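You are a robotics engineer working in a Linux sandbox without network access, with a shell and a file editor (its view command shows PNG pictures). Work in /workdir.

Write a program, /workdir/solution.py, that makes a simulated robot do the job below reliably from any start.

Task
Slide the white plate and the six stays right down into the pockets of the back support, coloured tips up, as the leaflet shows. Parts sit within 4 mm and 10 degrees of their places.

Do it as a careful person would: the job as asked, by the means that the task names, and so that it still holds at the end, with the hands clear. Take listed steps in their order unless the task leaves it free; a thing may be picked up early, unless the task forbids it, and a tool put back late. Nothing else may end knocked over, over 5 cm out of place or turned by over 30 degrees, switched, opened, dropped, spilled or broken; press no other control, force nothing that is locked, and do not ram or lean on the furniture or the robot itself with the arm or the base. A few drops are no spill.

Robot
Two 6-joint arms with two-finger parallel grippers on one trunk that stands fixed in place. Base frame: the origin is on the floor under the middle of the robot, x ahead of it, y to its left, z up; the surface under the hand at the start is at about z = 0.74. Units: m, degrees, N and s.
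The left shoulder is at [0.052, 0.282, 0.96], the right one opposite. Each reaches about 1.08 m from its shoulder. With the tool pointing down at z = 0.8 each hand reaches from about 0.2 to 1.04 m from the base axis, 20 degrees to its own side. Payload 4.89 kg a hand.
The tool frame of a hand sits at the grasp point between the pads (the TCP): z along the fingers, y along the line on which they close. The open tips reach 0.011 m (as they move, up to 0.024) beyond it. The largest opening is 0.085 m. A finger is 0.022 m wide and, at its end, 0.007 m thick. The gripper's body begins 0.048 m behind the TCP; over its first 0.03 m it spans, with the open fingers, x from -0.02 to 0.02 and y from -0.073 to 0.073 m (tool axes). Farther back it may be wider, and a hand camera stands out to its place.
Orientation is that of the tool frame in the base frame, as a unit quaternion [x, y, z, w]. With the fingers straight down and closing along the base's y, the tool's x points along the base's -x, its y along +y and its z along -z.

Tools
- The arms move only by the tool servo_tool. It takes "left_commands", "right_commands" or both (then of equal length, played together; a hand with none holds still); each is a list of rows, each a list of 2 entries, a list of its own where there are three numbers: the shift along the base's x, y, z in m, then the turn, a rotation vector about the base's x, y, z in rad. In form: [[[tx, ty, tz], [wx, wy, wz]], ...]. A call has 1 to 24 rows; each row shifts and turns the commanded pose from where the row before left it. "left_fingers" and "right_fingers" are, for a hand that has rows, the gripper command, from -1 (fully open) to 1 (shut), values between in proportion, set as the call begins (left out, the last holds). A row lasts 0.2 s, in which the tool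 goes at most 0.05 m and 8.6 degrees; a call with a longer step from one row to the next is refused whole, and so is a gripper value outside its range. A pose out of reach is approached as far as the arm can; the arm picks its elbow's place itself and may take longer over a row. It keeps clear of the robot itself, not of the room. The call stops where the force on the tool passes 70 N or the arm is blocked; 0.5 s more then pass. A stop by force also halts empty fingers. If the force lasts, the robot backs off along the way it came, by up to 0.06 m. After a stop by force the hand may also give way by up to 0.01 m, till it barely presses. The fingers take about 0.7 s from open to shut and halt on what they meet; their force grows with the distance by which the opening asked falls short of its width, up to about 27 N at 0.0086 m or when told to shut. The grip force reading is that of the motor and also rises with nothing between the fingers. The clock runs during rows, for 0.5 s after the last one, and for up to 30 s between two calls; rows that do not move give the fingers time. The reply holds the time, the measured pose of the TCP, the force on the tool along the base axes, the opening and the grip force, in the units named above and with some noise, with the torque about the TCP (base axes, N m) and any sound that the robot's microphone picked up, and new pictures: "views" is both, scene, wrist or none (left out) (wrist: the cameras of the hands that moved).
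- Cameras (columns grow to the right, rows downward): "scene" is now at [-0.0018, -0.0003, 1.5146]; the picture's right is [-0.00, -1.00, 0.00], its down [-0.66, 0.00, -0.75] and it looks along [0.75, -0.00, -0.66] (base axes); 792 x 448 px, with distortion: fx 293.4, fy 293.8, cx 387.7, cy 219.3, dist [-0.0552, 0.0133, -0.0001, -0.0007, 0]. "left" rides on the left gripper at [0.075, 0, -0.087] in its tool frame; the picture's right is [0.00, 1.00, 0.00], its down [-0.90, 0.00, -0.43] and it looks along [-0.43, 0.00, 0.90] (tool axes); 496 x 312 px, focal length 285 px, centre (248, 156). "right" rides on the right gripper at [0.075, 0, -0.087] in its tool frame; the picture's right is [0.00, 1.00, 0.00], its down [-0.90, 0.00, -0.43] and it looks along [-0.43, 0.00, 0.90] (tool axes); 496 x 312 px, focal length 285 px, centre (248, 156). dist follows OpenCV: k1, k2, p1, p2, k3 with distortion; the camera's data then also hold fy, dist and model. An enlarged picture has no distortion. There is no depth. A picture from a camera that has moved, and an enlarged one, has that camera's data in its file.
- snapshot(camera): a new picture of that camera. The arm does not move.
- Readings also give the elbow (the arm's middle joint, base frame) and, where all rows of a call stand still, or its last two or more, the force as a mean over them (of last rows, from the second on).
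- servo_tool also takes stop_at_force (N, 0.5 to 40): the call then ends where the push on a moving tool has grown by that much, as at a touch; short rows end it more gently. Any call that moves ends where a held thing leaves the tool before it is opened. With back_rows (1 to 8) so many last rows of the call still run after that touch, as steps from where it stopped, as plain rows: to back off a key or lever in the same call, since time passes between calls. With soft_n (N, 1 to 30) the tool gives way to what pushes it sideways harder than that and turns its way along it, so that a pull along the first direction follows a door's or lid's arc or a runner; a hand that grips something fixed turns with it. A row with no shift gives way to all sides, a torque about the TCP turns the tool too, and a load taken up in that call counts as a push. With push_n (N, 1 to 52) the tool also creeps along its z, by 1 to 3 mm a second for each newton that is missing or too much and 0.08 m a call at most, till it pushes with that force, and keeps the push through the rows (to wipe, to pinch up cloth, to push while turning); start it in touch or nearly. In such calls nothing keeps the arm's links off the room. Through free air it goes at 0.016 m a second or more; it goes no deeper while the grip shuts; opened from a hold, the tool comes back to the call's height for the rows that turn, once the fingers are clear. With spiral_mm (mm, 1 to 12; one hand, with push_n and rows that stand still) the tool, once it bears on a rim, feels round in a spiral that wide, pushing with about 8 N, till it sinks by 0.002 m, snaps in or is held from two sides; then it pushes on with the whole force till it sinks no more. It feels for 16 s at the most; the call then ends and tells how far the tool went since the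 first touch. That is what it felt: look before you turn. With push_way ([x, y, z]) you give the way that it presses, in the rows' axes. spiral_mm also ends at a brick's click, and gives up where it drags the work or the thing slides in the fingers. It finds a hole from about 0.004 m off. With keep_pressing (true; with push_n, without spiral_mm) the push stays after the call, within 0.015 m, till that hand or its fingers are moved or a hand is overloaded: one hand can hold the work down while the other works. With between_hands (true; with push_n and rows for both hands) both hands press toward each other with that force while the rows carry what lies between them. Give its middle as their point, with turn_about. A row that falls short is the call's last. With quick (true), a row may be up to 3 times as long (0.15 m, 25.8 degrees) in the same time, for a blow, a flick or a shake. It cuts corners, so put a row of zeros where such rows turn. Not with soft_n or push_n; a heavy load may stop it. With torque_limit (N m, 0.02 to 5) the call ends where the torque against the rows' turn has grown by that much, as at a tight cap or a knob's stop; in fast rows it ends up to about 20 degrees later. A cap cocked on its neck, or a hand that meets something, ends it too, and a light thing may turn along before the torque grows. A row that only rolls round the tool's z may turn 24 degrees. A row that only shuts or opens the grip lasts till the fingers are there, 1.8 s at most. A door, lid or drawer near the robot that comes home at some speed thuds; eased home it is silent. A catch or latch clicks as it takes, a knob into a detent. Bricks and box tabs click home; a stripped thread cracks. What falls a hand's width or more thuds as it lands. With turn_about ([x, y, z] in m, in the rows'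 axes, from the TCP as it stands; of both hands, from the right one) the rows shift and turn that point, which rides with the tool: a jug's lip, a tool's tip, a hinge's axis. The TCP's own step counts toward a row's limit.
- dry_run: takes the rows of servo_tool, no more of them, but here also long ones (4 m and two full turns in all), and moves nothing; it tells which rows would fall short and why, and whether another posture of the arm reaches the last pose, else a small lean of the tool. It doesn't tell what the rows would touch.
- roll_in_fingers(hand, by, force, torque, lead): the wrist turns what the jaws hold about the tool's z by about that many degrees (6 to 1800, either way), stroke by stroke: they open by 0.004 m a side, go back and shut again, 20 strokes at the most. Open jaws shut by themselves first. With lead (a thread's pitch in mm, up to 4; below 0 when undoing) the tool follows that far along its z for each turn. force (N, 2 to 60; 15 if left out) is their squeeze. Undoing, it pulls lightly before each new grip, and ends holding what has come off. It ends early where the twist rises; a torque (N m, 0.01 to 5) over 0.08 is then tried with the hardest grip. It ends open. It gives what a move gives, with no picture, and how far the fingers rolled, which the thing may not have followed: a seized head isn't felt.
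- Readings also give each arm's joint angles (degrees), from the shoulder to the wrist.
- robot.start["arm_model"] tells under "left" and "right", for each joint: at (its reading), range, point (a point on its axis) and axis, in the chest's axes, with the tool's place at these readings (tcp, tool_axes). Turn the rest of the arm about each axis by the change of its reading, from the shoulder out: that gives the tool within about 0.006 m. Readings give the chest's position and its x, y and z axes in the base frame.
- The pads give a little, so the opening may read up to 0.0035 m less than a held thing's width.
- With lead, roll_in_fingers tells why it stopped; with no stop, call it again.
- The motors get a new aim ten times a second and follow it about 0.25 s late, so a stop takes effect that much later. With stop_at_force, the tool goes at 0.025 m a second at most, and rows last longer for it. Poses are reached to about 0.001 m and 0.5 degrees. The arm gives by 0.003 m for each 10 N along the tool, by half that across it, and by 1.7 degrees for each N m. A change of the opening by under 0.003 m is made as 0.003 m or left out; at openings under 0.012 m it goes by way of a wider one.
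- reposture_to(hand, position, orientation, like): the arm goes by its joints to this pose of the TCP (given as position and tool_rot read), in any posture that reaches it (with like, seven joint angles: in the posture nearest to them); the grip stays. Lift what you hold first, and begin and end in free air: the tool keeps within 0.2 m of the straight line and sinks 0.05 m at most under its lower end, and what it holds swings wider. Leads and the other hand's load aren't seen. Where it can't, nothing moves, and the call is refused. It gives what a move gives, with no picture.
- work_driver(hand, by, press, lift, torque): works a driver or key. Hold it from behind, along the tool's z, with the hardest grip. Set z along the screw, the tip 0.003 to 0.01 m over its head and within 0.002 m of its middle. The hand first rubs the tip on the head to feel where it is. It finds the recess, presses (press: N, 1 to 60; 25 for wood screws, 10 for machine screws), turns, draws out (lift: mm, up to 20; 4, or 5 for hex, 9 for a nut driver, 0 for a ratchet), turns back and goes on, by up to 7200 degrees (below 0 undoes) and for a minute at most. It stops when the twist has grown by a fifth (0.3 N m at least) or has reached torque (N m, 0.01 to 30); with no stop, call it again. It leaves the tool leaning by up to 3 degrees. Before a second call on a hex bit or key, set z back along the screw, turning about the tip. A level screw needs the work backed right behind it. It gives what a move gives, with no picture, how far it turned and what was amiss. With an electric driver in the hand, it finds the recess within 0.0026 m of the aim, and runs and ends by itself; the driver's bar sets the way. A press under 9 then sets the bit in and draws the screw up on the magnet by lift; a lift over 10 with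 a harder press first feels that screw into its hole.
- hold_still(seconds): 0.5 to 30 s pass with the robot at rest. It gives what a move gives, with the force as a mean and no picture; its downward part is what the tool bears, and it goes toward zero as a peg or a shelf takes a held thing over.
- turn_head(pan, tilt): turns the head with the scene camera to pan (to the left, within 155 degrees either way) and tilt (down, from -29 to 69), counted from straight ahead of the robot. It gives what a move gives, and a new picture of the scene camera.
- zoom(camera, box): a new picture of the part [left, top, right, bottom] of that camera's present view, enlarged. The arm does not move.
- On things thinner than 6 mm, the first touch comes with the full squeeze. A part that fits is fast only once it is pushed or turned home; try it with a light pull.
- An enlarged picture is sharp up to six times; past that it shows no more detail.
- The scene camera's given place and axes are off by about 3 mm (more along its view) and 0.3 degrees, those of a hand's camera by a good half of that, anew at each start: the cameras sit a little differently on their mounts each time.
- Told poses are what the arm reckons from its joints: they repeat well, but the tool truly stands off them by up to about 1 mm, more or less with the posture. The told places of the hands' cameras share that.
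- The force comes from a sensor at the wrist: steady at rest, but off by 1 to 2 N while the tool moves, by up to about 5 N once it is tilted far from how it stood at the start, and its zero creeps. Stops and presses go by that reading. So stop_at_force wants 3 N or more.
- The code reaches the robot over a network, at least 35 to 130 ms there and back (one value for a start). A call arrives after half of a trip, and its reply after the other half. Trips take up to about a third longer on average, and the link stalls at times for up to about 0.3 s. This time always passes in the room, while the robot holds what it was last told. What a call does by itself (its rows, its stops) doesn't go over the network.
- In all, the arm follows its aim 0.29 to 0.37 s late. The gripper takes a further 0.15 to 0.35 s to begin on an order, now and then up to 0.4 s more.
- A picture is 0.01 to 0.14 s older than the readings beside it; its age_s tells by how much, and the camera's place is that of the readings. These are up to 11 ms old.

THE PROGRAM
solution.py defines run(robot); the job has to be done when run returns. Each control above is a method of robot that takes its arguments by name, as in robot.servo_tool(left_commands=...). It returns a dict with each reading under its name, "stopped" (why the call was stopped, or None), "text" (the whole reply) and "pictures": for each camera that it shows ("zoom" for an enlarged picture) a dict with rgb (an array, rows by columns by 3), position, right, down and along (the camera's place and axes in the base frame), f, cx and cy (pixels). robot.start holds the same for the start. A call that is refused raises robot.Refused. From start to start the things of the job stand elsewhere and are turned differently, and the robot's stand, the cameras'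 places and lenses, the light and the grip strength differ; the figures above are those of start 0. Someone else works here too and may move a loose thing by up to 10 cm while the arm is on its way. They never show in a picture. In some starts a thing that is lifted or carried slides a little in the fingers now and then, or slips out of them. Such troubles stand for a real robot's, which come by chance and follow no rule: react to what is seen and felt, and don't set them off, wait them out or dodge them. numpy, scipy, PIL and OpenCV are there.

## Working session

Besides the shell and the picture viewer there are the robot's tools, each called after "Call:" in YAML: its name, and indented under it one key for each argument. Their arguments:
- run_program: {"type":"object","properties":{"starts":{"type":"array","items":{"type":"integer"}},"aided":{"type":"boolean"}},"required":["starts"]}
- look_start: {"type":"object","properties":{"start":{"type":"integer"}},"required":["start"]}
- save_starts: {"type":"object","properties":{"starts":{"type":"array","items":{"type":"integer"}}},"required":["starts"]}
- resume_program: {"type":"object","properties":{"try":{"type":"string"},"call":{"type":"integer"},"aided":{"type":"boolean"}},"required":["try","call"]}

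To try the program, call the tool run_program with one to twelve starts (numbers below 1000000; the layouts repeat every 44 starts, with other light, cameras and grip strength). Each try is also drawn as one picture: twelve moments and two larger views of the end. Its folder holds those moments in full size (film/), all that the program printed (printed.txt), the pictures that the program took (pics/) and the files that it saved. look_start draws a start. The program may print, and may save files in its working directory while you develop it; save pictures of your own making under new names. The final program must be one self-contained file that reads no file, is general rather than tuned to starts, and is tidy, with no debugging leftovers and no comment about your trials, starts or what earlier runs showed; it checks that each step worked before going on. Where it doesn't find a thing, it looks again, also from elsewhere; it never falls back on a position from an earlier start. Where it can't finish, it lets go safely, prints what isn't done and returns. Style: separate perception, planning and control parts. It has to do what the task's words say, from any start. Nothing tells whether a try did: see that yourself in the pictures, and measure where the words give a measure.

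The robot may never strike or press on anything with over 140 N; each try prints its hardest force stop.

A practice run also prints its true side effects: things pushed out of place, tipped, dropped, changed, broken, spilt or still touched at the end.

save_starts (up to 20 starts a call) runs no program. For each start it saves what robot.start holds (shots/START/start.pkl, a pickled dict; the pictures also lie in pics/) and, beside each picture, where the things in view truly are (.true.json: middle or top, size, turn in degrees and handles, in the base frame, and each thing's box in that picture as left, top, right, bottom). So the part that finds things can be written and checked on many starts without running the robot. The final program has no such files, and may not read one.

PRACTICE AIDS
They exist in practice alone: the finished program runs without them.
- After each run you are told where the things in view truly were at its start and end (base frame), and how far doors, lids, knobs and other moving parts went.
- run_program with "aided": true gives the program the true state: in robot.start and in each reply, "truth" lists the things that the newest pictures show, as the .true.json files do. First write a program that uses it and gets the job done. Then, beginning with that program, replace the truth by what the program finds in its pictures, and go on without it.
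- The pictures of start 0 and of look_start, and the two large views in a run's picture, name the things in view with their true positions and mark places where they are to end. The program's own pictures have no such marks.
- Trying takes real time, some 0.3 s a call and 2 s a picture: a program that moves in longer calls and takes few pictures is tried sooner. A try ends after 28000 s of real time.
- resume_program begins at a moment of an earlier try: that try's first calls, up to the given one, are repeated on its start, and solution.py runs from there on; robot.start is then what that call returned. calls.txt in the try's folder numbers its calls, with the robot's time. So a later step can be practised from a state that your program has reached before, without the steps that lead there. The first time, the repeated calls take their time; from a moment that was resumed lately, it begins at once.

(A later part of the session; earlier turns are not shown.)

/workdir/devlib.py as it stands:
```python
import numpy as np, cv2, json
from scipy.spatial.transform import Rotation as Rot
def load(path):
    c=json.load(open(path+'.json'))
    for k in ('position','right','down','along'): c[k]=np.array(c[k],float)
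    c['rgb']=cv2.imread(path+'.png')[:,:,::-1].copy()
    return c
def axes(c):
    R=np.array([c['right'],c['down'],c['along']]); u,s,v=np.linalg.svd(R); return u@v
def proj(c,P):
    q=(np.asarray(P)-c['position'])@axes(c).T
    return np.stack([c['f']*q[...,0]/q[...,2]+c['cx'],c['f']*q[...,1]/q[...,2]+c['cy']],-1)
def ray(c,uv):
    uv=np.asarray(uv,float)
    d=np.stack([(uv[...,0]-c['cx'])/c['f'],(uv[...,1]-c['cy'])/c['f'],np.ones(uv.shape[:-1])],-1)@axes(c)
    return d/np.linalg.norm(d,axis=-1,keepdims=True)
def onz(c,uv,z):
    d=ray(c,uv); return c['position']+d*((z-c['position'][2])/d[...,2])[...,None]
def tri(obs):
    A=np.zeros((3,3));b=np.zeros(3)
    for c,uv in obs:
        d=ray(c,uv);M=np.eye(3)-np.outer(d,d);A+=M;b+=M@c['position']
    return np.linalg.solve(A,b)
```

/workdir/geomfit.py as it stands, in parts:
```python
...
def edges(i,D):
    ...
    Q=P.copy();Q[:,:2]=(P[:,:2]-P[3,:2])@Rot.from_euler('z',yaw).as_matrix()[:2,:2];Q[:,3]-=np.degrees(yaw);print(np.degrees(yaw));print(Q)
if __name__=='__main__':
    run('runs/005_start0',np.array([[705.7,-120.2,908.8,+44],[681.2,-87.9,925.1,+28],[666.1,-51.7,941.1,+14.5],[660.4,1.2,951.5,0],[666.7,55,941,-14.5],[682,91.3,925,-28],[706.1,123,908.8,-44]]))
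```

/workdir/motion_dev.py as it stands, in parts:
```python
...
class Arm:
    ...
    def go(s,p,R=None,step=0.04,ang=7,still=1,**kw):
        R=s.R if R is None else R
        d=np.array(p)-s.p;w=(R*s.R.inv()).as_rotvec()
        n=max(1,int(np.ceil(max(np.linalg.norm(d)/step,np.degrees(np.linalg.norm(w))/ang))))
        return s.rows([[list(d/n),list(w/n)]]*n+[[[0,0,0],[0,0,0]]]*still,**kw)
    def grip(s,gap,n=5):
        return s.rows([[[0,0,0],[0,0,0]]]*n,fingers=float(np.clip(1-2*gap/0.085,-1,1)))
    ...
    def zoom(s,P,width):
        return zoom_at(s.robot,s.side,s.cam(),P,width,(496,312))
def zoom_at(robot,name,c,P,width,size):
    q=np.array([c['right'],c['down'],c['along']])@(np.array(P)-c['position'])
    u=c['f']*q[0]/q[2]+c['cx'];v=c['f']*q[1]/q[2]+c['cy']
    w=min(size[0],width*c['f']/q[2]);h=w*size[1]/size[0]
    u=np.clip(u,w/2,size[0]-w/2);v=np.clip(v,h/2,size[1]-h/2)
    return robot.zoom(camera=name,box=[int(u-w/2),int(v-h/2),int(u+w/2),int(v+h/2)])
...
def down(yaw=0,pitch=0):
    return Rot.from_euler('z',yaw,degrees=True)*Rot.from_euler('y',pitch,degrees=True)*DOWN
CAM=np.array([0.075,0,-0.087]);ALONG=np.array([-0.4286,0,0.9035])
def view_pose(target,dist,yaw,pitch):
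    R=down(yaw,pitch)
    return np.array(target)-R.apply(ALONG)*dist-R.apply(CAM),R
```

View /workdir/v/a.png

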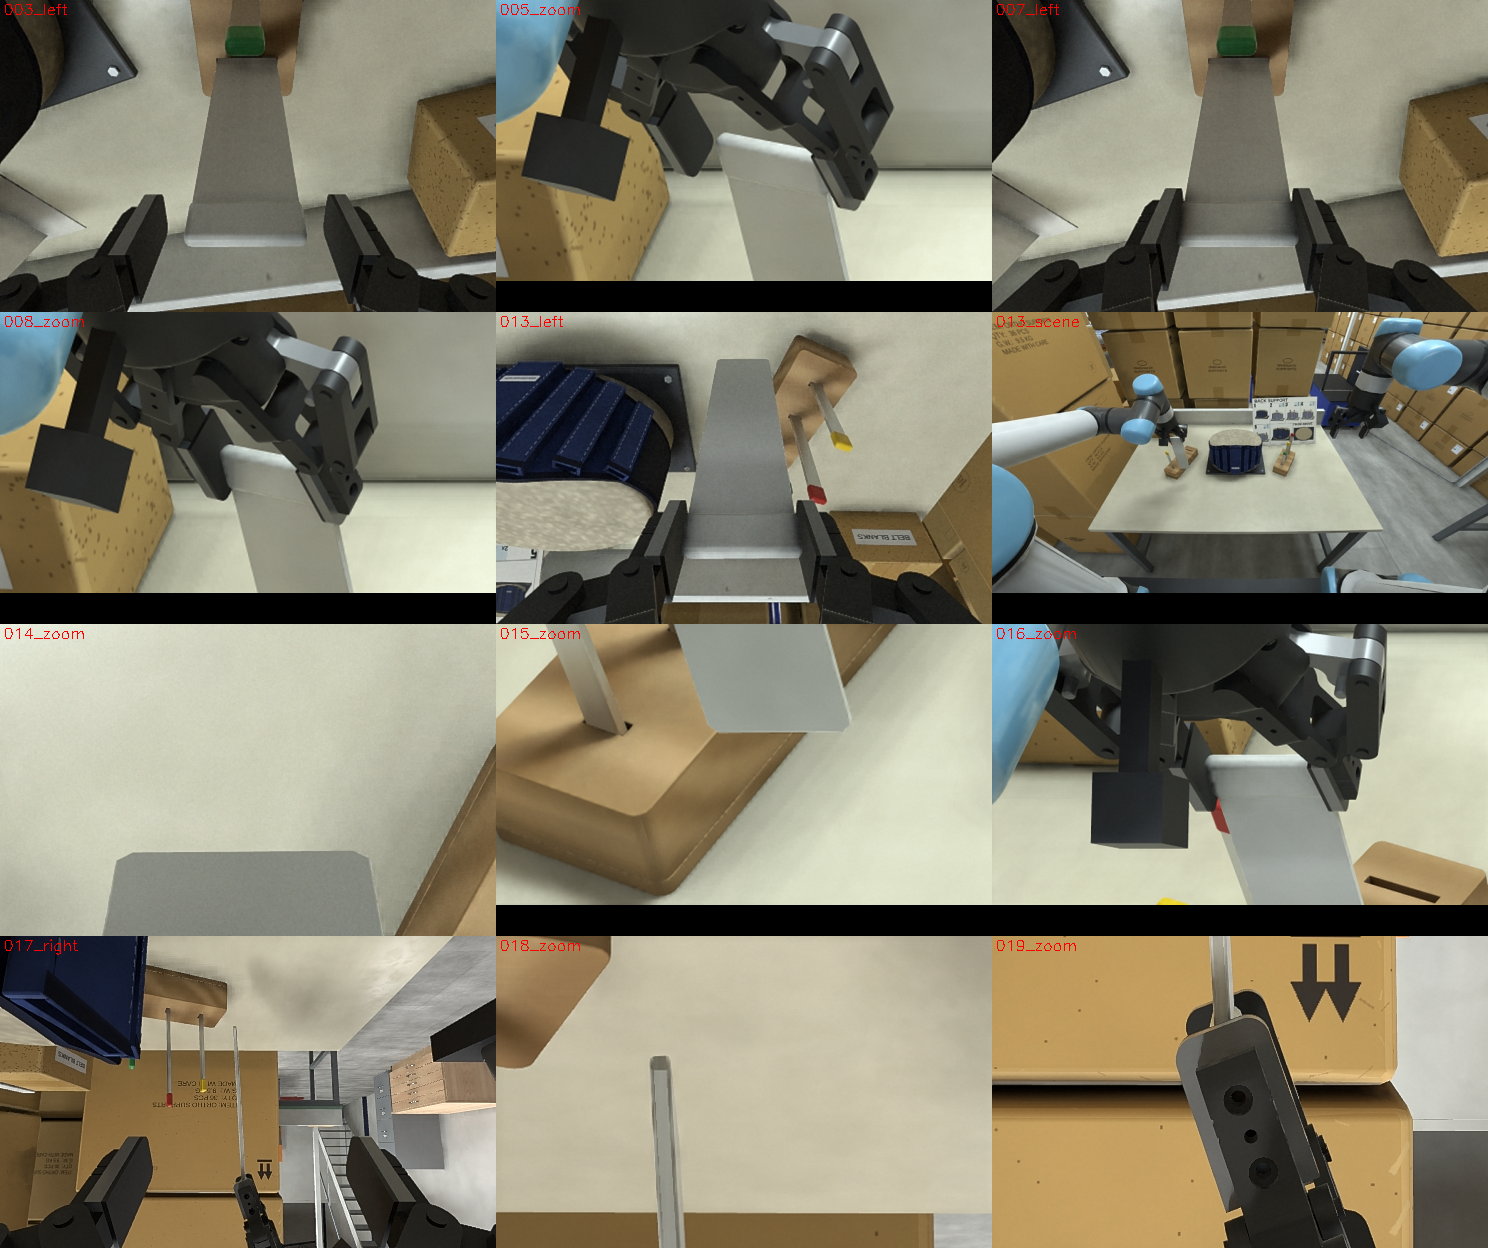

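```bash
cd /workdir; cat > tile.py <<'E'
import sys,cv2,numpy as np
out=sys.argv[1];cols=int(sys.argv[2]);w=int(sys.argv[3]);g=float(sys.argv[4])
ims=[]
for f in sys.argv[5:]:
    im=cv2.imread(f)
    im=(255*(im/255.)**g).astype(np.uint8);sc=w/im.shape[1]
    im=cv2.resize(im,(w,round(im.shape[0]*sc)),interpolation=cv2.INTER_CUBIC if sc>1 else cv2.INTER_AREA)
    cv2.putText(im,f.split('/')[-1][:-4],(3,14),0,0.5,(0,0,255),1)
    ims.append(im)
H=max(i.shape[0] for i in ims);W=max(i.shape[1] for i in ims)
ims=[cv2.copyMakeBorder(i,0,H-i.shape[0],0,W-i.shape[1],0) for i in ims]
while len(ims)%cols: ims.append(np.zeros_like(ims[0]))
cv2.imwrite(out,np.vstack([np.hstack(ims[i:i+cols]) for i in range(0,len(ims),cols)]))
E
cat >> motion_dev.py <<'E'
def show(a,tag): print(tag,a.last['time_s'],a.p,a.f,a.t,a.gap,a.last[a.side+'_finger_force'],a.last['stopped'])
def scene_zoom(robot,P,w):
    c=robot.start['pictures']['scene']
    return zoom_at(robot,'scene',c,P,w,(792,448))
E
cat motion_dev.py > solution.py; cat >> solution.py <<'E'
def run(robot):
    L=Arm(robot,'left');R=Arm(robot,'right')
    R.go([0.45,-0.35,1.18],down())
    top=np.array([0.868,0.2805,0.950])
    q=down(-19,-20);z=q.apply([0,0,1])
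    g=top-[0,0,0.016]-z*0.016
    L.go(g-z*0.08,q,fingers=1-2*0.07/0.085);show(L,'pre')
    L.go(g,q,step=0.02);show(L,'at')
    L.grip(0.0);show(L,'grip')
    robot.snapshot(camera='left')
    L.go(L.p+[0,0,0.06],step=0.01);show(L,'lift')
    L.go(L.p+[-0.02,0.007,0.12]);show(L,'lift')
    L.go([0.78,0.3,1.18],down(0,-22));show(L,'lift')
    L.go([0.6535,0.0005,1.165],down(0,-22),views='wrist');show(L,'hover')
    M=np.array([0.659,0.0005,0.951])
    L.zoom(M,0.09);L.zoom(M,0.3);L.zoom(L.p,0.09);scene_zoom(robot,M,0.12)
    p,qq=view_pose(M+[0,0,0.02],0.3,90,-50)
    R.go(p,qq,views='wrist');R.zoom(M,0.07)
E
```

```text
(no output)
```

Call:
run_program:
  starts: [0]
  aided: true

```text
start 0: the program ran to its end; ended at 22 s after 15 calls; force stops 0; side effects: ls stay0 is still touched; picture: runs/007_start0/film.png
truly, at the start (base frame, m): lumbar plate middle [0.871, 0.28, 0.849], turned -109.0 degrees; red tipped stay middle [0.773, 0.313, 0.842], turned -109.0 degrees; red tipped stay middle [0.79, -0.307, 0.842], turned -119.0 degrees; yellow tipped stay middle [0.724, 0.329, 0.829], turned -109.0 degrees; yellow tipped stay middle [0.745, -0.282, 0.829], turned -119.0 degrees; green tipped stay middle [0.7, -0.256, 0.815], turned -119.0 degrees; green tipped stay middle [0.823, 0.296, 0.815], turned -109.0 degrees
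truly, at the end (base frame, m): lumbar plate middle [0.665, 0.0, 1.066], turned -90.0 degrees; red tipped stay middle [0.772, 0.313, 0.842], turned -109.0 degrees; red tipped stay middle [0.79, -0.307, 0.842], turned -119.0 degrees; yellow tipped stay middle [0.724, 0.329, 0.829], turned -109.0 degrees; yellow tipped stay middle [0.745, -0.282, 0.829], turned -119.0 degrees; green tipped stay middle [0.7, -0.256, 0.815], turned -119.0 degrees; green tipped stay middle [0.823, 0.296, 0.815], turned -109.0 degrees; short stay holder middle [0.747, -0.283, 0.762], turned -119.0 degrees; back support leaflet middle [1.019, -0.318, 0.873], turned -85.0 degrees
pre 4.6 [0.8365 0.2917 1.0239] [ 0.  -0.3 -0.6] [ 0.05 -0.03  0.04] 0.0703 0.1 None
at 6.3 [0.8631 0.282  0.9493] [ 0.1 -0.3 -0.2] [0.06 0.02 0.04] 0.0703 0.1 None
grip 8.7 [0.8632 0.2822 0.9493] [ 0.  -0.2 -0.4] [0.05 0.   0.03] 0.0499 26.8 None
lift 11.2 [0.8627 0.2821 1.0097] [ 0.1 -0.2 -1.8] [ 0.   -0.03  0.02] 0.0499 27.0 None
lift 12.9 [0.843  0.2893 1.1298] [ 0.4 -0.2 -1.1] [0.02 0.05 0.  ] 0.0499 27.4 None
lift 14.5 [0.7801 0.3002 1.1798] [ 1.  -0.1 -1.5] [0.02 0.08 0.02] 0.0499 26.2 None
hover 17.3 [0.6529 0.0005 1.1656] [ 0.6  0.2 -1.7] [-0.01  0.03 -0.01] 0.0499 26.0 None
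```

```bash
cd /workdir; cat runs/007_start0/calls.txt | tail -3; python3 tile.py v/a.png 3 496 0.8 $(ls runs/007_start0/pics/*.png | grep -v 000_)
```

```text
13 17.7 s zoom
14 21.6 s servo_tool
15 21.7 s zoom
```

View /workdir/v/a.png

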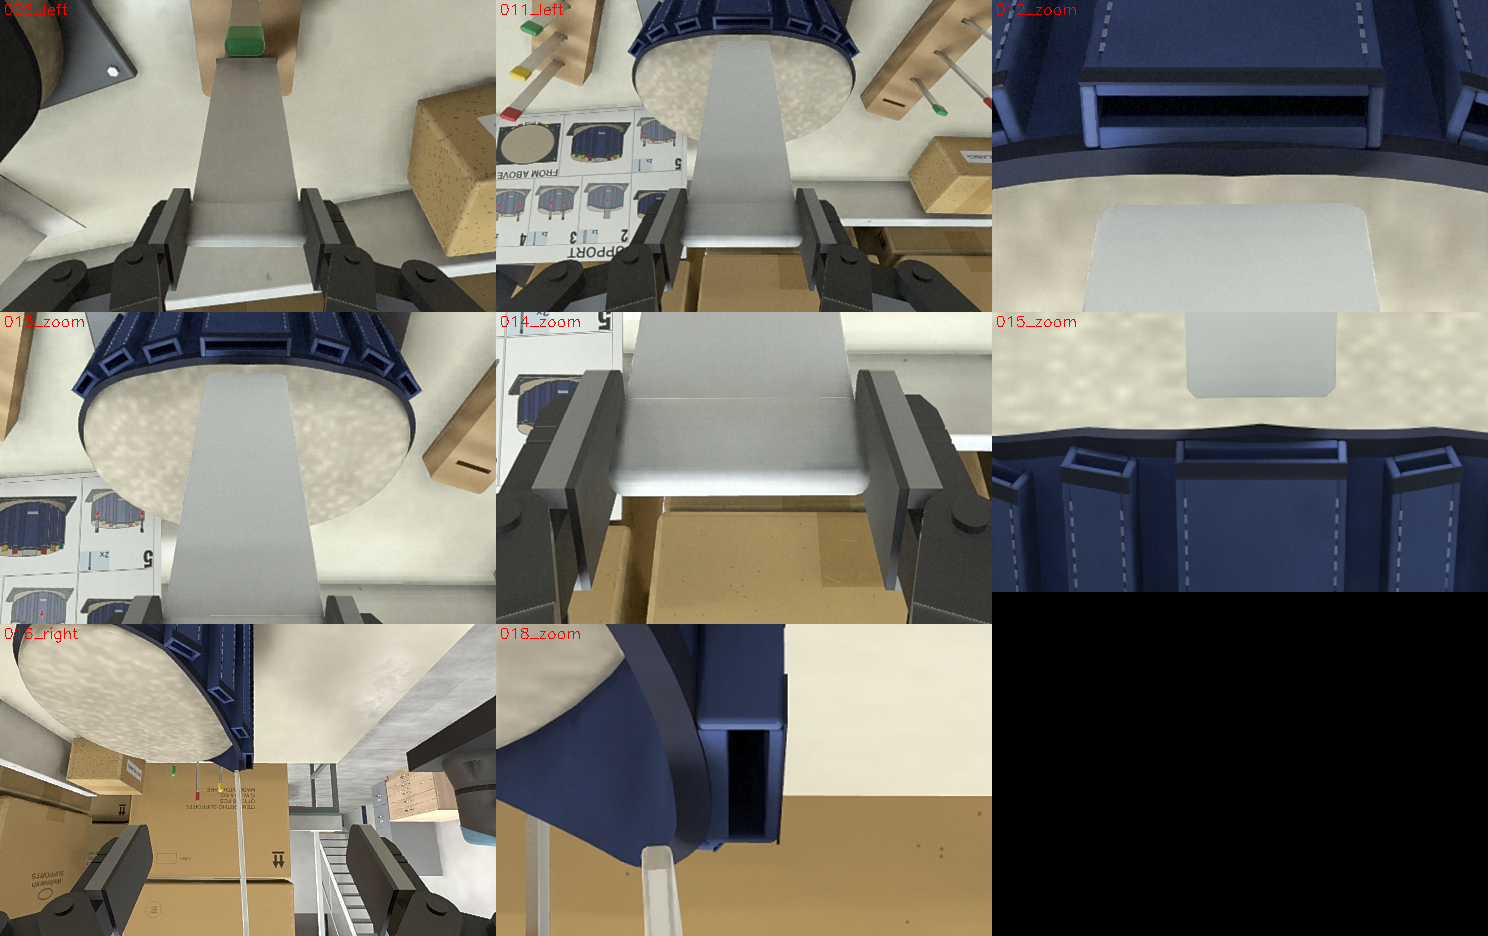

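```bash
cd /workdir; mkdir -p src; cat > src/p1_core.py <<'E'
# ======================================================================================
# Perception: cameras and edge fitting
# ======================================================================================

class View:
    """A picture together with the camera that took it."""

    def __init__(self, picture):
        self.rgb = np.asarray(picture["rgb"], np.float32)
        self.height, self.width = self.rgb.shape[:2]
        self.origin = np.array(picture["position"], float)
        axes = np.array([picture["right"], picture["down"], picture["along"]], float)
        self.axes = Rotation.from_matrix(axes).as_matrix()
        self.focal = np.array([picture["f"], picture.get("fy", picture["f"])], float)
        self.centre = np.array([picture["cx"], picture["cy"]], float)
        self.radial = np.array(picture.get("dist", [0, 0]), float)[:2]

    def depth(self, points):
        return (points - self.origin) @ self.axes[2]

    def project(self, points):
        local = (np.asarray(points) - self.origin) @ self.axes.T
        flat = local[..., :2] / np.maximum(local[..., 2:], 1e-3)
        return flat * self._stretch(flat) * self.focal + self.centre

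    def ray(self, pixels):
        seen = (np.asarray(pixels, float) - self.centre) / self.focal
        flat = seen
        for _ in range(5):
            flat = seen / self._stretch(flat)
        return unit(np.concatenate([flat, np.ones_like(flat[..., :1])], -1) @ self.axes)

    def on_level(self, pixels, z):
        """Where the rays through the pixels meet the level plane at height z."""
        rays = self.ray(pixels)
        return self.origin + rays * (z - self.origin[2]) / np.minimum(rays[..., 2:], -1e-3)

    def holds(self, pixels, margin=1.0):
        return np.all((pixels > margin) & (pixels < [self.width - margin, self.height - margin]), -1)

    def sample(self, pixels, image=None):
        """Values of the picture (or of an image of its size) at an array of pixel places."""
        image = self.rgb if image is None else image
        flat = np.asarray(pixels, np.float32).reshape(-1, 2) - 0.5
        grid = np.resize(flat, (len(flat) // 1024 + 1, 1024, 2))
        values = cv2.remap(image, grid, None, cv2.INTER_LINEAR, borderMode=cv2.BORDER_REPLICATE)
        return values.reshape((-1,) + image.shape[2:])[:len(flat)].reshape(pixels.shape[:-1] + image.shape[2:])

    def _stretch(self, flat):
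        r2 = np.minimum((flat ** 2).sum(-1, keepdims=True), 4.0)
        return 1 + self.radial[0] * r2 + self.radial[1] * r2 ** 2


class Edges(NamedTuple):
    """Short straight pieces of a model's edges."""
    middle: np.ndarray
    half: np.ndarray      # from the middle to one end
    toward: np.ndarray    # across the edge, to the side where `mix` grows
    mix: np.ndarray       # weights of red, green and blue; zeros: any change of colour

    def placed(self, pose):
        return Edges(pose.apply(self.middle), self.half @ pose.axes.T, self.toward @ pose.axes.T, self.mix)

    def only(self, keep):
        return Edges(*(field[keep] for field in self))

    @staticmethod
    def of(rows):
        return Edges(*(np.array(column, float) for column in zip(*rows)))

    @staticmethod
    def join(groups):
        return Edges(*(np.concatenate(fields) for fields in zip(*groups)))


def edge_frames(view, edges):
    """Middles, half lengths and unit normals of the edges in the picture."""
    middle = view.project(edges.middle)
    half = (view.project(edges.middle + edges.half) - view.project(edges.middle - edges.half)) / 2
    normal = unit(half[:, ::-1] * [-1, 1])
    side = ((view.project(edges.middle + MM * edges.toward) - middle) * normal).sum(1)
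    return middle, half, normal * np.where(side < 0, -1, 1)[:, None]


def edge_response(view, edges, offsets):
    """How sharply the colour changes at the given pixel offsets across each edge."""
    middle, half, normal = edge_frames(view, edges)
    along = np.linspace(-1, 1, 11)
    pixels = (middle[:, None, None] + offsets[None, :, None, None] * normal[:, None, None]
              + along[None, None, :, None] * half[:, None, None])
    step = offsets[1] - offsets[0]
    slope = gaussian_filter1d(view.sample(pixels).mean(2), 1 / step, axis=1, order=1, mode="nearest") / step
    signed = np.einsum("nsc,nc->ns", slope, edges.mix)
    response = np.where(edges.mix.any(1)[:, None], signed, np.linalg.norm(slope, axis=2) / np.sqrt(3))
    return response * view.holds(pixels).all(2), middle, normal


def find_edges(view, edges, reach):
    """Looks across each edge, `reach` metres either way; gives its pixel, normal and a found flag."""
    reach_px = np.maximum(reach * view.focal[0] / view.depth(edges.middle), 1.5)
    count = int(2 * (reach_px.max() + 4))
    offsets = np.arange(-count, count + 1) / 2
    response, middle, normal = edge_response(view, edges, offsets)
    before, here, after = response[:, :-2], response[:, 1:-1], response[:, 2:]
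    distance = np.abs(offsets[1:-1]) / reach_px[:, None]
    peaks = (here > before) & (here >= after) & (here > 1.0) & (distance < 1) & (before != 0) & (after != 0)
    merit = np.where(peaks, np.sqrt(np.abs(here)) * np.exp(-distance ** 2), 0)
    best = np.arange(len(merit)), merit.argmax(1)
    bend = np.minimum(before[best] - 2 * here[best] + after[best], -1e-6)
    offset = offsets[1:-1][best[1]] + 0.25 * np.clip((before[best] - after[best]) / bend, -1, 1)
    return middle + offset[:, None] * normal, normal, peaks.any(1)


def fit_edges(views, model, spread, reaches):
    """Fits model(changes, view) -> Edges to the views, with `spread` as each change's prior.

    Gives the changes and, for each view, which edges lie on an edge of the picture."""
    spread = np.asarray(spread, float)
    changes = np.zeros(len(spread))
    for reach in reaches:
        seen = [find_edges(view, model(changes, view), reach) for view in views]
        found = np.concatenate([flags for _, _, flags in seen])
        size = np.concatenate([view.depth(model(changes, view).middle) / view.focal[0] for view in views])
        noise = np.hypot(0.3 * size, 0.06 * MM)

        def misfit(trial):
            return size * np.concatenate([((view.project(model(trial, view).middle) - pixel) * normal).sum(1)
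                                          for view, (pixel, normal, _) in zip(views, seen)])

        base = misfit(changes)
        slopes = np.array([misfit(changes + 0.01 * step) - base for step in np.diag(spread)]).T / 0.01
        move = np.zeros(len(spread))
        for scale in np.geomspace(reach / 2, reach / 8, 6):
            weight = found / noise ** 2 / (1 + ((base + slopes @ move) / np.maximum(scale, 2 * noise)) ** 2) ** 2
            normal_matrix = slopes.T @ (slopes * weight[:, None]) + np.eye(len(spread))
            move = np.linalg.solve(normal_matrix, -slopes.T @ (weight * base) - changes / spread)
        changes = changes + move * spread
    agree = found & (np.abs(misfit(changes)) < 4 * noise)
    return changes, np.split(agree, np.cumsum([len(flags) for _, _, flags in seen])[:-1])

E
cat > src/p0_head.py <<'E'
"""Slides the plate and the six stays into the pockets of the back support."""
from dataclasses import dataclass
from itertools import product
from typing import NamedTuple

import cv2
import numpy as np
from scipy.ndimage import gaussian_filter1d
from scipy.spatial.transform import Rotation

MM = 0.001
DEG = np.pi / 180
X, Y, UP = np.eye(3)


def unit(vectors):
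    return vectors / np.maximum(np.linalg.norm(vectors, axis=-1, keepdims=True), 1e-12)


def turn(vector):
    return Rotation.from_rotvec(vector).as_matrix()


class Pose(NamedTuple):
    """A frame: its origin, and its axes as the columns of a matrix."""
    at: np.ndarray
    axes: np.ndarray

    @staticmethod
    def level(at, yaw=0.0):
        return Pose(np.array(at, float), turn(yaw * UP))

    @property
    def yaw(self):
        return np.arctan2(-self.axes[0, 1], self.axes[1, 1])

    def apply(self, points):
        return np.asarray(points) @ self.axes.T + self.at

    def __matmul__(self, other):
        return Pose(self.apply(other.at), self.axes @ other.axes)

    def inverse(self):
        return Pose(-self.at @ self.axes, self.axes.T)

    def shifted(self, shift):
        return Pose(self.at + shift, self.axes)

    def nudged(self, changes):
        """Shifted along and turned about its own axes."""
        return self @ Pose(np.array(changes[:3], float), turn(changes[3:6]))


E
cat src/p0_head.py src/p1_core.py > core.py
cat > partfit.py <<'E'
from core import *
from devlib import load
np.set_printoptions(precision=2,suppress=True,linewidth=200)
def box_outline(eye,centre,half,r,axis,places,length,mix=(0,0,0)):
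    rows=[]
    for t in places:
        c=np.array(centre,float);c[axis]+=t;a=np.eye(3)[axis]
        for s in(-1,1):
            p=c
            for _ in range(2):
                m=s*unit(np.cross(a,p-eye));p=c+np.sign(m)*(np.array(half)-r)+r*m
            rows.append((p,a*length,-m,mix))
    return rows
def part(pose,view,W,w,L,hc,rc,t,rb,tip=True):
    eye=pose.inverse().apply(view.origin)
    cap=box_outline(eye,(0,0,-hc/2),(4*MM,W,hc/2),rc,2,[-hc/5,hc/5],hc/7)+box_outline(eye,(0,0,-hc/2),(4*MM,W,hc/2),rc,1,[-W/2.5,W/2.5],W/4)
    bl=box_outline(eye,(0,0,-L/2),(t,w,L/2),rb,2,np.linspace(L/2-0.03,-L/2+0.008,30),0.002)
    if tip: bl+=box_outline(eye,(0,0,-L/2),(t,w,L/2),rb,1,[-w/3,w/3],w/4)
    return Edges.of(cap+bl).placed(pose)
def draw(view,E,ok=None,sc=1.5):
    im=cv2.resize(view.rgb.astype(np.uint8),None,fx=sc,fy=sc,interpolation=cv2.INTER_CUBIC)
    a=view.project(E.middle-E.half)*sc-0.5;b=view.project(E.middle+E.half)*sc-0.5
    for i in range(len(a)):
        if np.abs(a[i]).max()<5000: cv2.line(im,tuple((a[i]*16).astype(int)),tuple((b[i]*16).astype(int)),(0,255,0) if ok is None or ok[i] else (255,0,255),1,cv2.LINE_AA,4)
    return im[:,:,::-1]
if __name__=='__main__':
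    P='runs/005_start0/pics/'
    V=[View(load(P+n+'_zoom')) for n in('041','046','047')]
    p0=Pose.level([0.7694,0.3124,0.936],-19*DEG).nudged([0,0,0,0,-2.2*DEG,0])
    def m(x,v):
        k=V.index(v)
        return part(p0.nudged(x).shifted(x[12:15]*(k>0)),v,0.009+x[6],0.008+x[7],0.188,0.02+x[8],0.0025+x[9],0.002+x[10],0.0008+x[11],False)
    x,ok=fit_edges(V,m,[MM,MM,MM,DEG,DEG,DEG,1e-5,MM/2,2*MM,MM/2,MM/2,MM/3,MM/2,MM/2,MM/2],[2*MM,MM,MM/2,MM/2])
    print(x[:3]*1000,x[3:6]/DEG,x[6:]*1000)
    ims=[draw(v,m(x,v),o,1) for v,o in zip(V,ok)]
    P='runs/007_start0/pics/'
    V=[View(load(P+n+'_zoom')) for n in('012','013','014')]
    p0=Pose.level([0.6575,0.0,1.1665],0).nudged([0,0,0,0,-4.2*DEG,0])
    def m(x,v):
        return part(p0.nudged(x),v,0.025+x[6],0.024+x[7],0.202,0.02+x[8],0.0025+x[9],0.002+x[10],0.0008+x[11])
    x,ok=fit_edges(V,m,[2*MM,2*MM,2*MM,DEG,DEG,DEG,1e-5,MM/2,2*MM,MM/2,1e-5,MM/3],[2*MM,MM,MM/2,MM/2])
    print(x[:3]*1000,x[3:6]/DEG,x[6:]*1000)
    ims2=[draw(v,m(x,v),o,1) for v,o in zip(V,ok)]
    cv2.imwrite('v/a.png',np.vstack([np.hstack(ims),np.hstack(ims2)]))
E
python3 partfit.py
```

```text
[-0.03  0.23  1.61] [-0.2   0.52 -0.08] [-0.   -0.04 -0.33  0.51  0.09 -0.02 -0.33  0.    0.1 ]
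[ 2.82 -1.04  0.21] [-0.16  0.66  0.62] [ 0.    0.12  0.68  0.51  0.   -0.24]
```

View /workdir/v/a.png

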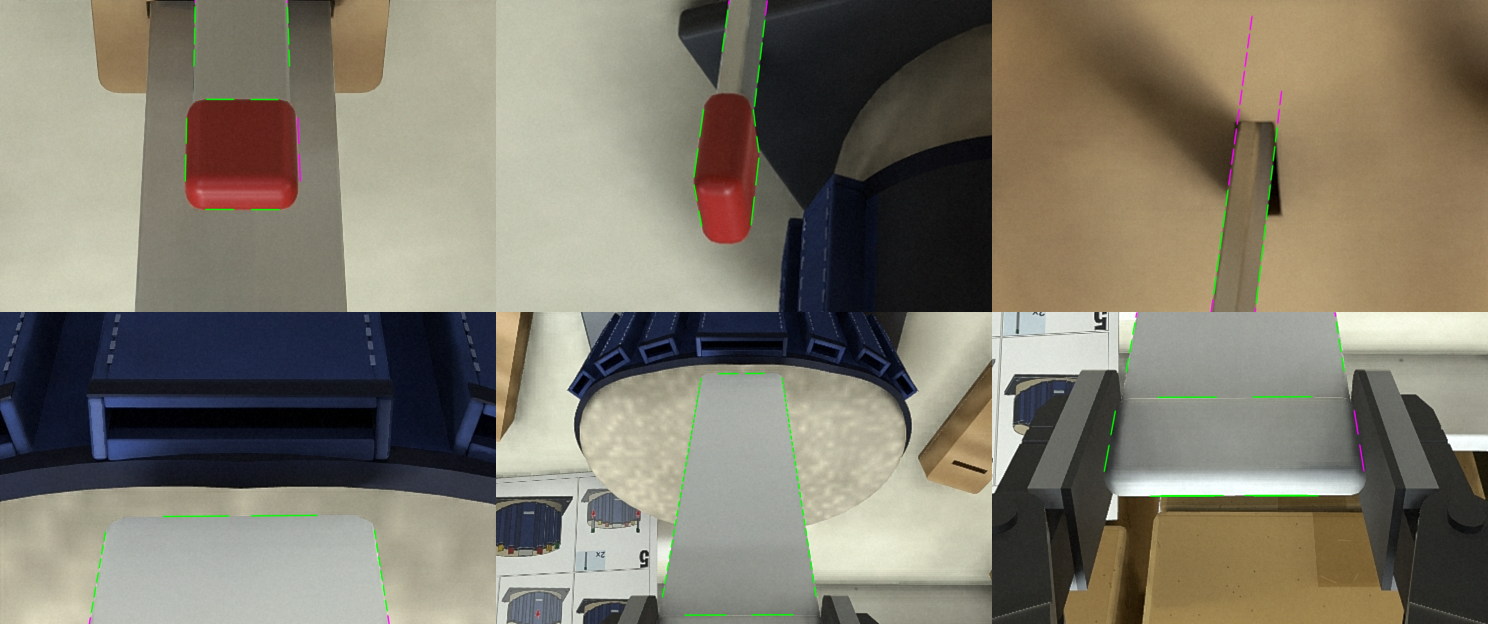

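```bash
cd /workdir; cat > models_dev.py <<'E'
ANY=(0,0,0);BLUE=(0,0,1);BLUER=(-1,0,1)
def pocket_edges(h):
    rows=[]
    for s in(-1,1):
        for y in np.arange(4.2*MM,h-3*MM,8*MM):
            a=3*MM*Y
            rows+=[((-2.83*MM,s*y,-0.23*MM),a,-X,BLUE),((2.83*MM,s*y,-0.23*MM),a,X,BLUE),((-4.72*MM,s*y,0),a,X,BLUER),((-5.15*MM,s*y,-7.06*MM),a,-UP,BLUER)]
        rows+=[((0,s*h,-0.23*MM),2*MM*X,s*Y,BLUE),((0,s*(h+2.84*MM),-0.23*MM),3*MM*X,-s*Y,BLUE)]
    return Edges.of(rows)
POCK={0:(0,0,0,0),1:(7.06,53.12,-9.9,-15.3),2:(21.58,89.42,-25.8,-28.4),3:(45.83,121.97,-41.6,-45.65)}
def pocket_pose(S,i):
    x,y,z,a=POCK[abs(i)];s=np.sign(i)
    return S@Pose.level(np.array([x,s*y,z])*MM,s*a*DEG)
def box_outline(eye,centre,half,r,axis,places,length,mix=(0,0,0)):
    rows=[]
    for t in places:
        c=np.array(centre,float);c[axis]+=t;a=np.eye(3)[axis]
        for s in(-1,1):
            p=c
            for _ in range(2):
                m=s*unit(np.cross(a,p-eye));p=c+np.sign(m)*(np.array(half)-r)+r*m
            rows.append((p,a*length,-m,mix))
    return rows
def part_edges(eye,W,L):
    hc=0.02;w=W-MM
    cap=box_outline(eye,(0,0,-hc/2),(4*MM,W,hc/2),3*MM,1,[-W/3,W/3],W/4)
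    bl=box_outline(eye,(0,0,-L/2),(2*MM,w,L/2),0.7*MM,2,-L/2+0.006+np.linspace(0,1,16)**2*(L-0.045),0.002)
    bl+=box_outline(eye,(0,0,-L/2),(2*MM,w,L/2),0.7*MM,1,[-w/3,w/3],w/5)[0::2]
    return Edges.of(cap+bl)
def tool_of(view):
    Rc=np.array([[0,1,0],[-0.9035,0,-0.4286],[-0.4286,0,0.9035]])
    A=Rotation.from_matrix(view.axes.T@Rc).as_matrix()
    return Pose(view.origin-A@CAM,A)
def look(A,P,M,W,L,reaches):
    V=[View(A.zoom(M.at,max(0.07,3.2*W))['pictures']['zoom']),View(A.zoom(M.at,0.25)['pictures']['zoom']),View(A.zoom(P.at-[0,0,0.02],0.09)['pictures']['zoom'])]
    E=part_edges(P.inverse().apply(V[0].origin),W,L)
    x,ok=fit_edges(V,lambda x,v:E.placed(P.nudged(x)),[2*MM,2*MM,2*MM,DEG,2*DEG,DEG],reaches)
    P=P.nudged(x);print(' part',x[:3]/MM,x[3:]/DEG,[o.sum() for o in ok])
    F=pocket_edges(W-0.17*MM)
    x,ok=fit_edges(V[:2],lambda x,v:F.placed(M.nudged(x)),[1.5*MM,1.5*MM,1.5*MM,0.2*DEG,0.2*DEG,0.3*DEG],reaches)
    M=M.nudged(x);print(' mouth',x[:3]/MM,x[3:]/DEG,[o.sum() for o in ok])
    rel=M.inverse()@P
    print(' tip rel',rel.apply([0,0,-L])/MM,Rotation.from_matrix(rel.axes).as_rotvec()/DEG)
    return P,M,tool_of(V[0])
def tool(A): return Pose(A.p,A.R.as_matrix())
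def goto(A,T,**kw): return A.go(T.at,Rot.from_matrix(T.axes),**kw)
E
cat core.py motion_dev.py models_dev.py > solution.py; cat >> solution.py <<'E'
def run(robot):
    L=Arm(robot,'left');R=Arm(robot,'right')
    W,Ln=0.025,0.202
    P=Pose.level([0.6603,-0.001,1.1667],0).nudged([0,0,0,0,-3.5*DEG,0])
    M=Pose.level([0.659,0.0005,0.9508])
    P,M,T=look(L,P,M,W,Ln,[3*MM,1.5*MM,0.7*MM])
    H=T.inverse()@P
    for h in (0.012,0.004,0.004):
        want=M@Pose.level([0,0,Ln+h])
        goto(L,want@H.inverse(),step=0.005,still=2);show(L,'align')
        P,M,T=look(L,tool(L)@H,M,W,Ln,[1.5*MM,0.7*MM])
        H=T.inverse()@P
        R.zoom(M.at,0.07)
    for k in range(4):
        L.rows([[[0,0,-0.001],[0,0,0]]]*3+[[[0,0,0],[0,0,0]]]*2,stop_at_force=5);show(L,'in')
    R.zoom(M.at,0.07)
    for k in range(8):
        L.rows([[[0,0,-0.005],[0,0,0]]]*4+[[[0,0,0],[0,0,0]]]*2,stop_at_force=15);show(L,'in')
    R.zoom(M.at,0.12);robot.snapshot(camera='left')
    L.grip(0.06);show(L,'open')
    R.zoom(M.at,0.12);robot.snapshot(camera='left')
E
```

```text
(no output)
```

Call:
resume_program:
  try: "007_start0"
  call: 15
  aided: true

```text
start 0: the program ran to its end; ended at 53 s after 36 calls; force stops 0; side effects: none; picture: runs/008_start0/film.png
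truly, at the start (base frame, m): lumbar plate middle [0.871, 0.28, 0.849], turned -109.0 degrees; red tipped stay middle [0.773, 0.313, 0.842], turned -109.0 degrees; red tipped stay middle [0.79, -0.307, 0.842], turned -119.0 degrees; yellow tipped stay middle [0.724, 0.329, 0.829], turned -109.0 degrees; yellow tipped stay middle [0.745, -0.282, 0.829], turned -119.0 degrees; green tipped stay middle [0.7, -0.256, 0.815], turned -119.0 degrees; green tipped stay middle [0.823, 0.296, 0.815], turned -109.0 degrees
truly, at the end (base frame, m): lumbar plate middle [0.66, 0.0, 0.871], turned -90.0 degrees; red tipped stay middle [0.772, 0.313, 0.842], turned -109.0 degrees; red tipped stay middle [0.79, -0.307, 0.842], turned -119.0 degrees; yellow tipped stay middle [0.724, 0.329, 0.829], turned -109.0 degrees; yellow tipped stay middle [0.745, -0.282, 0.829], turned -119.0 degrees; green tipped stay middle [0.7, -0.256, 0.815], turned -119.0 degrees; green tipped stay middle [0.823, 0.296, 0.815], turned -109.0 degrees; short stay holder middle [0.747, -0.283, 0.762], turned -119.0 degrees; long stay holder middle [0.8, 0.304, 0.762], turned -109.0 degrees; back support leaflet middle [1.019, -0.318, 0.873], turned -85.0 degrees
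 part [-0.7966 -0.0533  0.4749] [-0.2192 -0.0804  0.7392] [np.int64(12), np.int64(28), np.int64(10)]
 mouth [ 1.1848 -2.3161  0.494 ] [-0.0257 -0.0486  0.1503] [np.int64(27), np.int64(28)]
 tip rel [11.9227 -0.0459 14.2173] [-0.2204 -3.5316  0.5813]
align 23.4 [ 0.6536 -0.0007  1.1643] [ 0.9  0.3 -0.9] [-0.04  0.11  0.  ] 0.0499 26.5 None
 part [ 0.7462 -0.7877 -0.1434] [ 0.1589  0.2953 -0.4312] [np.int64(16), np.int64(30), np.int64(9)]
 mouth [ 0.1488 -0.0377 -0.1001] [ 0.0065 -0.0861 -0.0092] [np.int64(28), np.int64(28)]
 tip rel [-0.6212 -0.2852 11.8563] [ 0.1756  0.4813 -0.4439]
align 25.4 [ 0.6522 -0.0008  1.1566] [ 0.2  0.  -0.6] [0.01 0.04 0.03] 0.0499 26.5 None
 part [-0.8214 -0.296   0.7863] [-0.0527 -0.275   0.544 ] [np.int64(16), np.int64(30), np.int64(9)]
 mouth [ 0.1975 -0.0353 -0.2035] [-0.0015 -0.061  -0.0035] [np.int64(22), np.int64(27)]
 tip rel [-0.0951 -0.3415  4.9659] [ 0.0706 -0.2626  0.4984]
align 27.2 [ 0.6535 -0.0006  1.1566] [ 0.1  0.  -0.5] [0.02 0.01 0.01] 0.0499 26.5 None
 part [-0.2144 -0.7748  0.1857] [ 0.0822  0.0492 -0.2945] [np.int64(16), np.int64(30), np.int64(10)]
 mouth [-0.2868 -0.0799  0.2023] [-0.0067 -0.0628  0.0176] [np.int64(23), np.int64(24)]
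 tip rel [ 1.0415 -0.3402  4.5101] [ 0.085  -0.1653 -0.3578]
in 29.4 [ 0.6534 -0.0007  1.1534] [ 0.8 -0.2 -0.8] [0.01 0.11 0.02] 0.0499 26.8 None
in 31.2 [ 0.6536 -0.0008  1.15  ] [ 0.6  0.1 -0.6] [-0.03  0.08 -0.01] 0.0499 26.4 None
in 33.0 [ 0.6534 -0.0008  1.1468] [ 0.2  0.  -0.6] [-0.01  0.08  0.01] 0.0499 26.6 None
in 34.8 [ 0.6534 -0.0008  1.144 ] [ 0.5 -0.2 -0.4] [0.01 0.1  0.03] 0.0499 26.7 None
in 36.9 [ 0.6533 -0.0008  1.1245] [ 0.6  0.  -0.6] [-0.01  0.08  0.01] 0.0499 26.5 None
in 38.8 [ 0.6538 -0.0009  1.1041] [ 0.  -0.2 -0.5] [0.03 0.04 0.03] 0.0499 26.6 None
in 40.8 [ 0.6537 -0.0004  1.0846] [ 0.1 -0.1 -0.5] [0.01 0.02 0.02] 0.0499 26.9 None
in 42.8 [ 0.6536 -0.0004  1.0644] [ 0.3  0.1 -0.4] [-0.02  0.05  0.02] 0.0499 26.2 None
in 44.7 [ 0.6535 -0.0004  1.0444] [ 0.6  0.2 -0.7] [-0.03  0.08  0.  ] 0.0499 26.1 None
in 46.7 [ 0.6535 -0.0005  1.0241] [ 1.9  0.2 -0.3] [-0.01 -0.04  0.02] 0.0499 27.6 None
in 48.7 [ 0.6537 -0.0007  1.0044] [ 0.5 -0.2 -0.1] [0.02 0.07 0.01] 0.0499 26.4 None
in 50.7 [ 0.6539 -0.0007  0.9839] [ 0.7  0.  -0.2] [-0.03 -0.01  0.02] 0.0499 26.7 None
open 53.1 [ 0.6529 -0.0007  0.9837] [ 0.3  0.3 -0.4] [-0.04  0.03 -0.01] 0.06 0.0 None
```

```bash
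cd /workdir; ls runs/008_start0/pics/*.png | xargs -n1 basename | tr '\n' ' '; F=($(ls runs/008_start0/pics/*.png)); python3 tile.py v/a.png 3 496 0.8 ${F[@]: -9}
```

```text
019_zoom.png 020_zoom.png 021_zoom.png 022_zoom.png 024_zoom.png 025_zoom.png 026_zoom.png 027_zoom.png 029_zoom.png 030_zoom.png 031_zoom.png 032_zoom.png 035_zoom.png 036_zoom.png 037_zoom.png 038_zoom.png 044_zoom.png 056_zoom.png 057_left.png 059_zoom.png 060_left.png 
```

View /workdir/v/a.png

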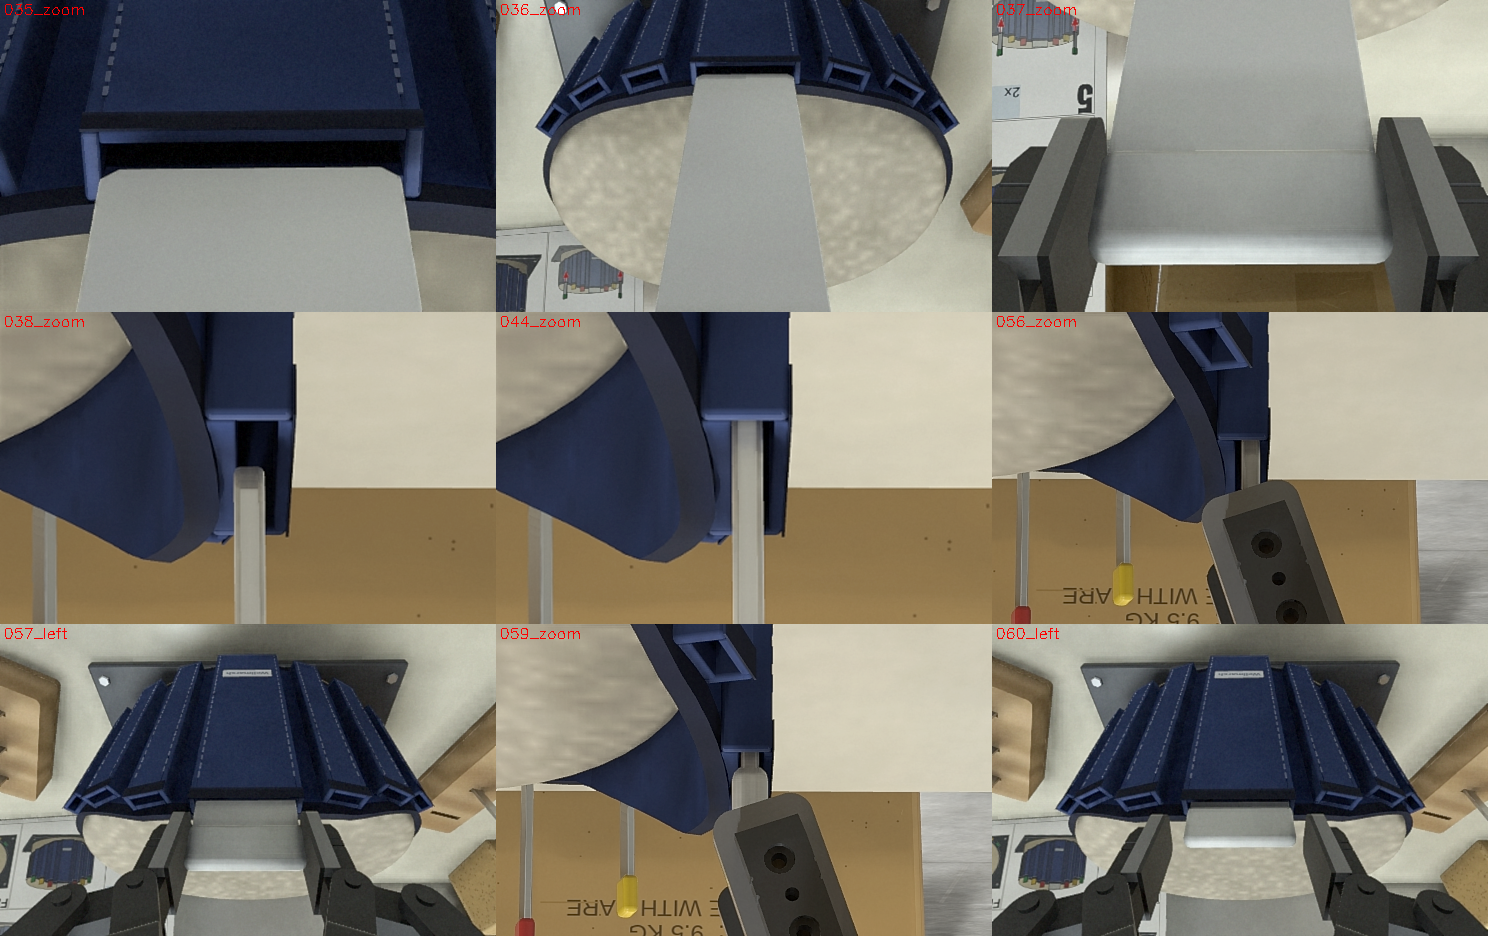

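```bash
cd /workdir; cat core.py motion_dev.py models_dev.py > solution.py; cat >> solution.py <<'E'
def run(robot):
    L=Arm(robot,'left')
    Z=[[0,0,0],[0,0,0]]
    L.go(L.p+[-0.03,0,0.01],down(0,-18))
    T0=[None]
    def rep(tag,r):
        T=tool_of(View(r['pictures']['left']))
        if T0[0] is None: T0[0]=T
        tip=T0[0].inverse().apply(T0[0].at-0.2*UP)
        print(f'{tag:10s}',r['time_s'],'tcp',((T.at-T0[0].at)/MM).round(2),'tip',((T.apply(tip)-T0[0].apply(tip))/MM).round(2),'rot',(Rotation.from_matrix(T.axes@T0[0].axes.T).as_rotvec()/DEG).round(2),r['left_position'],r['left_joint angles'])
    rep('start',robot.snapshot(camera='left'))
    rep('snap',robot.snapshot(camera='left'))
    for k in range(3): rep('zero',L.rows([Z]*2,views='wrist'))
    robot.hold_still(seconds=3);rep('hold',robot.snapshot(camera='left'))
    for s in(1,1,1,1,-1,-1,-1,-1): rep(f'x{s*0.3}',L.rows([[[s*0.0003,0,0],[0,0,0]],Z],views='wrist'))
    for s in(1,1,1,-1,-1,-1): rep(f'y{s*0.3}',L.rows([[[0,s*0.0003,0],[0,0,0]],Z],views='wrist'))
    for s in(1,1,1,-1,-1,-1): rep(f'p{s*0.1}',L.rows([[[0,0,0],[0,s*0.1*DEG,0]],Z],views='wrist'))
    for s in(-1,-1,-1,-1,-1,1,1,-1,-1): rep(f'z{s*3}',L.rows([[[0,0,s*0.001],[0,0,0]]]*3+[Z],views='wrist'))
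    for s in(-1,-1,-1): rep(f'zf{s*3}',L.rows([[[0,0,s*0.001],[0,0,0]]]*3+[Z],views='wrist',stop_at_force=4))
E
```

```text
(no output)
```

Call:
resume_program:
  try: "007_start0"
  call: 13
  aided: true

```text
start 0: the program crashed; ended at 19 s after 2 calls; force stops 0; side effects: ls stay0 is still touched; picture: runs/009_start0/film.png
truly, at the start (base frame, m): lumbar plate middle [0.871, 0.28, 0.849], turned -109.0 degrees; red tipped stay middle [0.773, 0.313, 0.842], turned -109.0 degrees; red tipped stay middle [0.79, -0.307, 0.842], turned -119.0 degrees; yellow tipped stay middle [0.724, 0.329, 0.829], turned -109.0 degrees; yellow tipped stay middle [0.745, -0.282, 0.829], turned -119.0 degrees; green tipped stay middle [0.7, -0.256, 0.815], turned -119.0 degrees; green tipped stay middle [0.823, 0.296, 0.815], turned -109.0 degrees
truly, at the end (base frame, m): lumbar plate middle [0.628, 0.001, 1.075], turned -90.0 degrees; red tipped stay middle [0.772, 0.313, 0.842], turned -109.0 degrees; red tipped stay middle [0.79, -0.307, 0.842], turned -119.0 degrees; yellow tipped stay middle [0.724, 0.329, 0.829], turned -109.0 degrees; yellow tipped stay middle [0.745, -0.282, 0.829], turned -119.0 degrees; green tipped stay middle [0.7, -0.256, 0.815], turned -119.0 degrees; green tipped stay middle [0.823, 0.296, 0.815], turned -109.0 degrees
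Traceback (most recent call last):
  File "solution.py", line 297, in run
    rep('start',robot.snapshot(camera='left'))
    ~~~^^^^^^^^^^^^^^^^^^^^^^^^^^^^^^^^^^^^^^^
  File "solution.py", line 296, in rep
    print(f'{tag:10s}',r['time_s'],'tcp',((T.at-T0[0].at)/MM).round(2),'tip',((T.apply(tip)-T0[0].apply(tip))/MM).round(2),'rot',(Rotation.from_matrix(T.axes@T0[0].axes.T).as_rotvec()/DEG).round(2),r['left_position'],r['left_joint angles'])
                       ~^^^^^^^^^^
KeyError: 'time_s'
```

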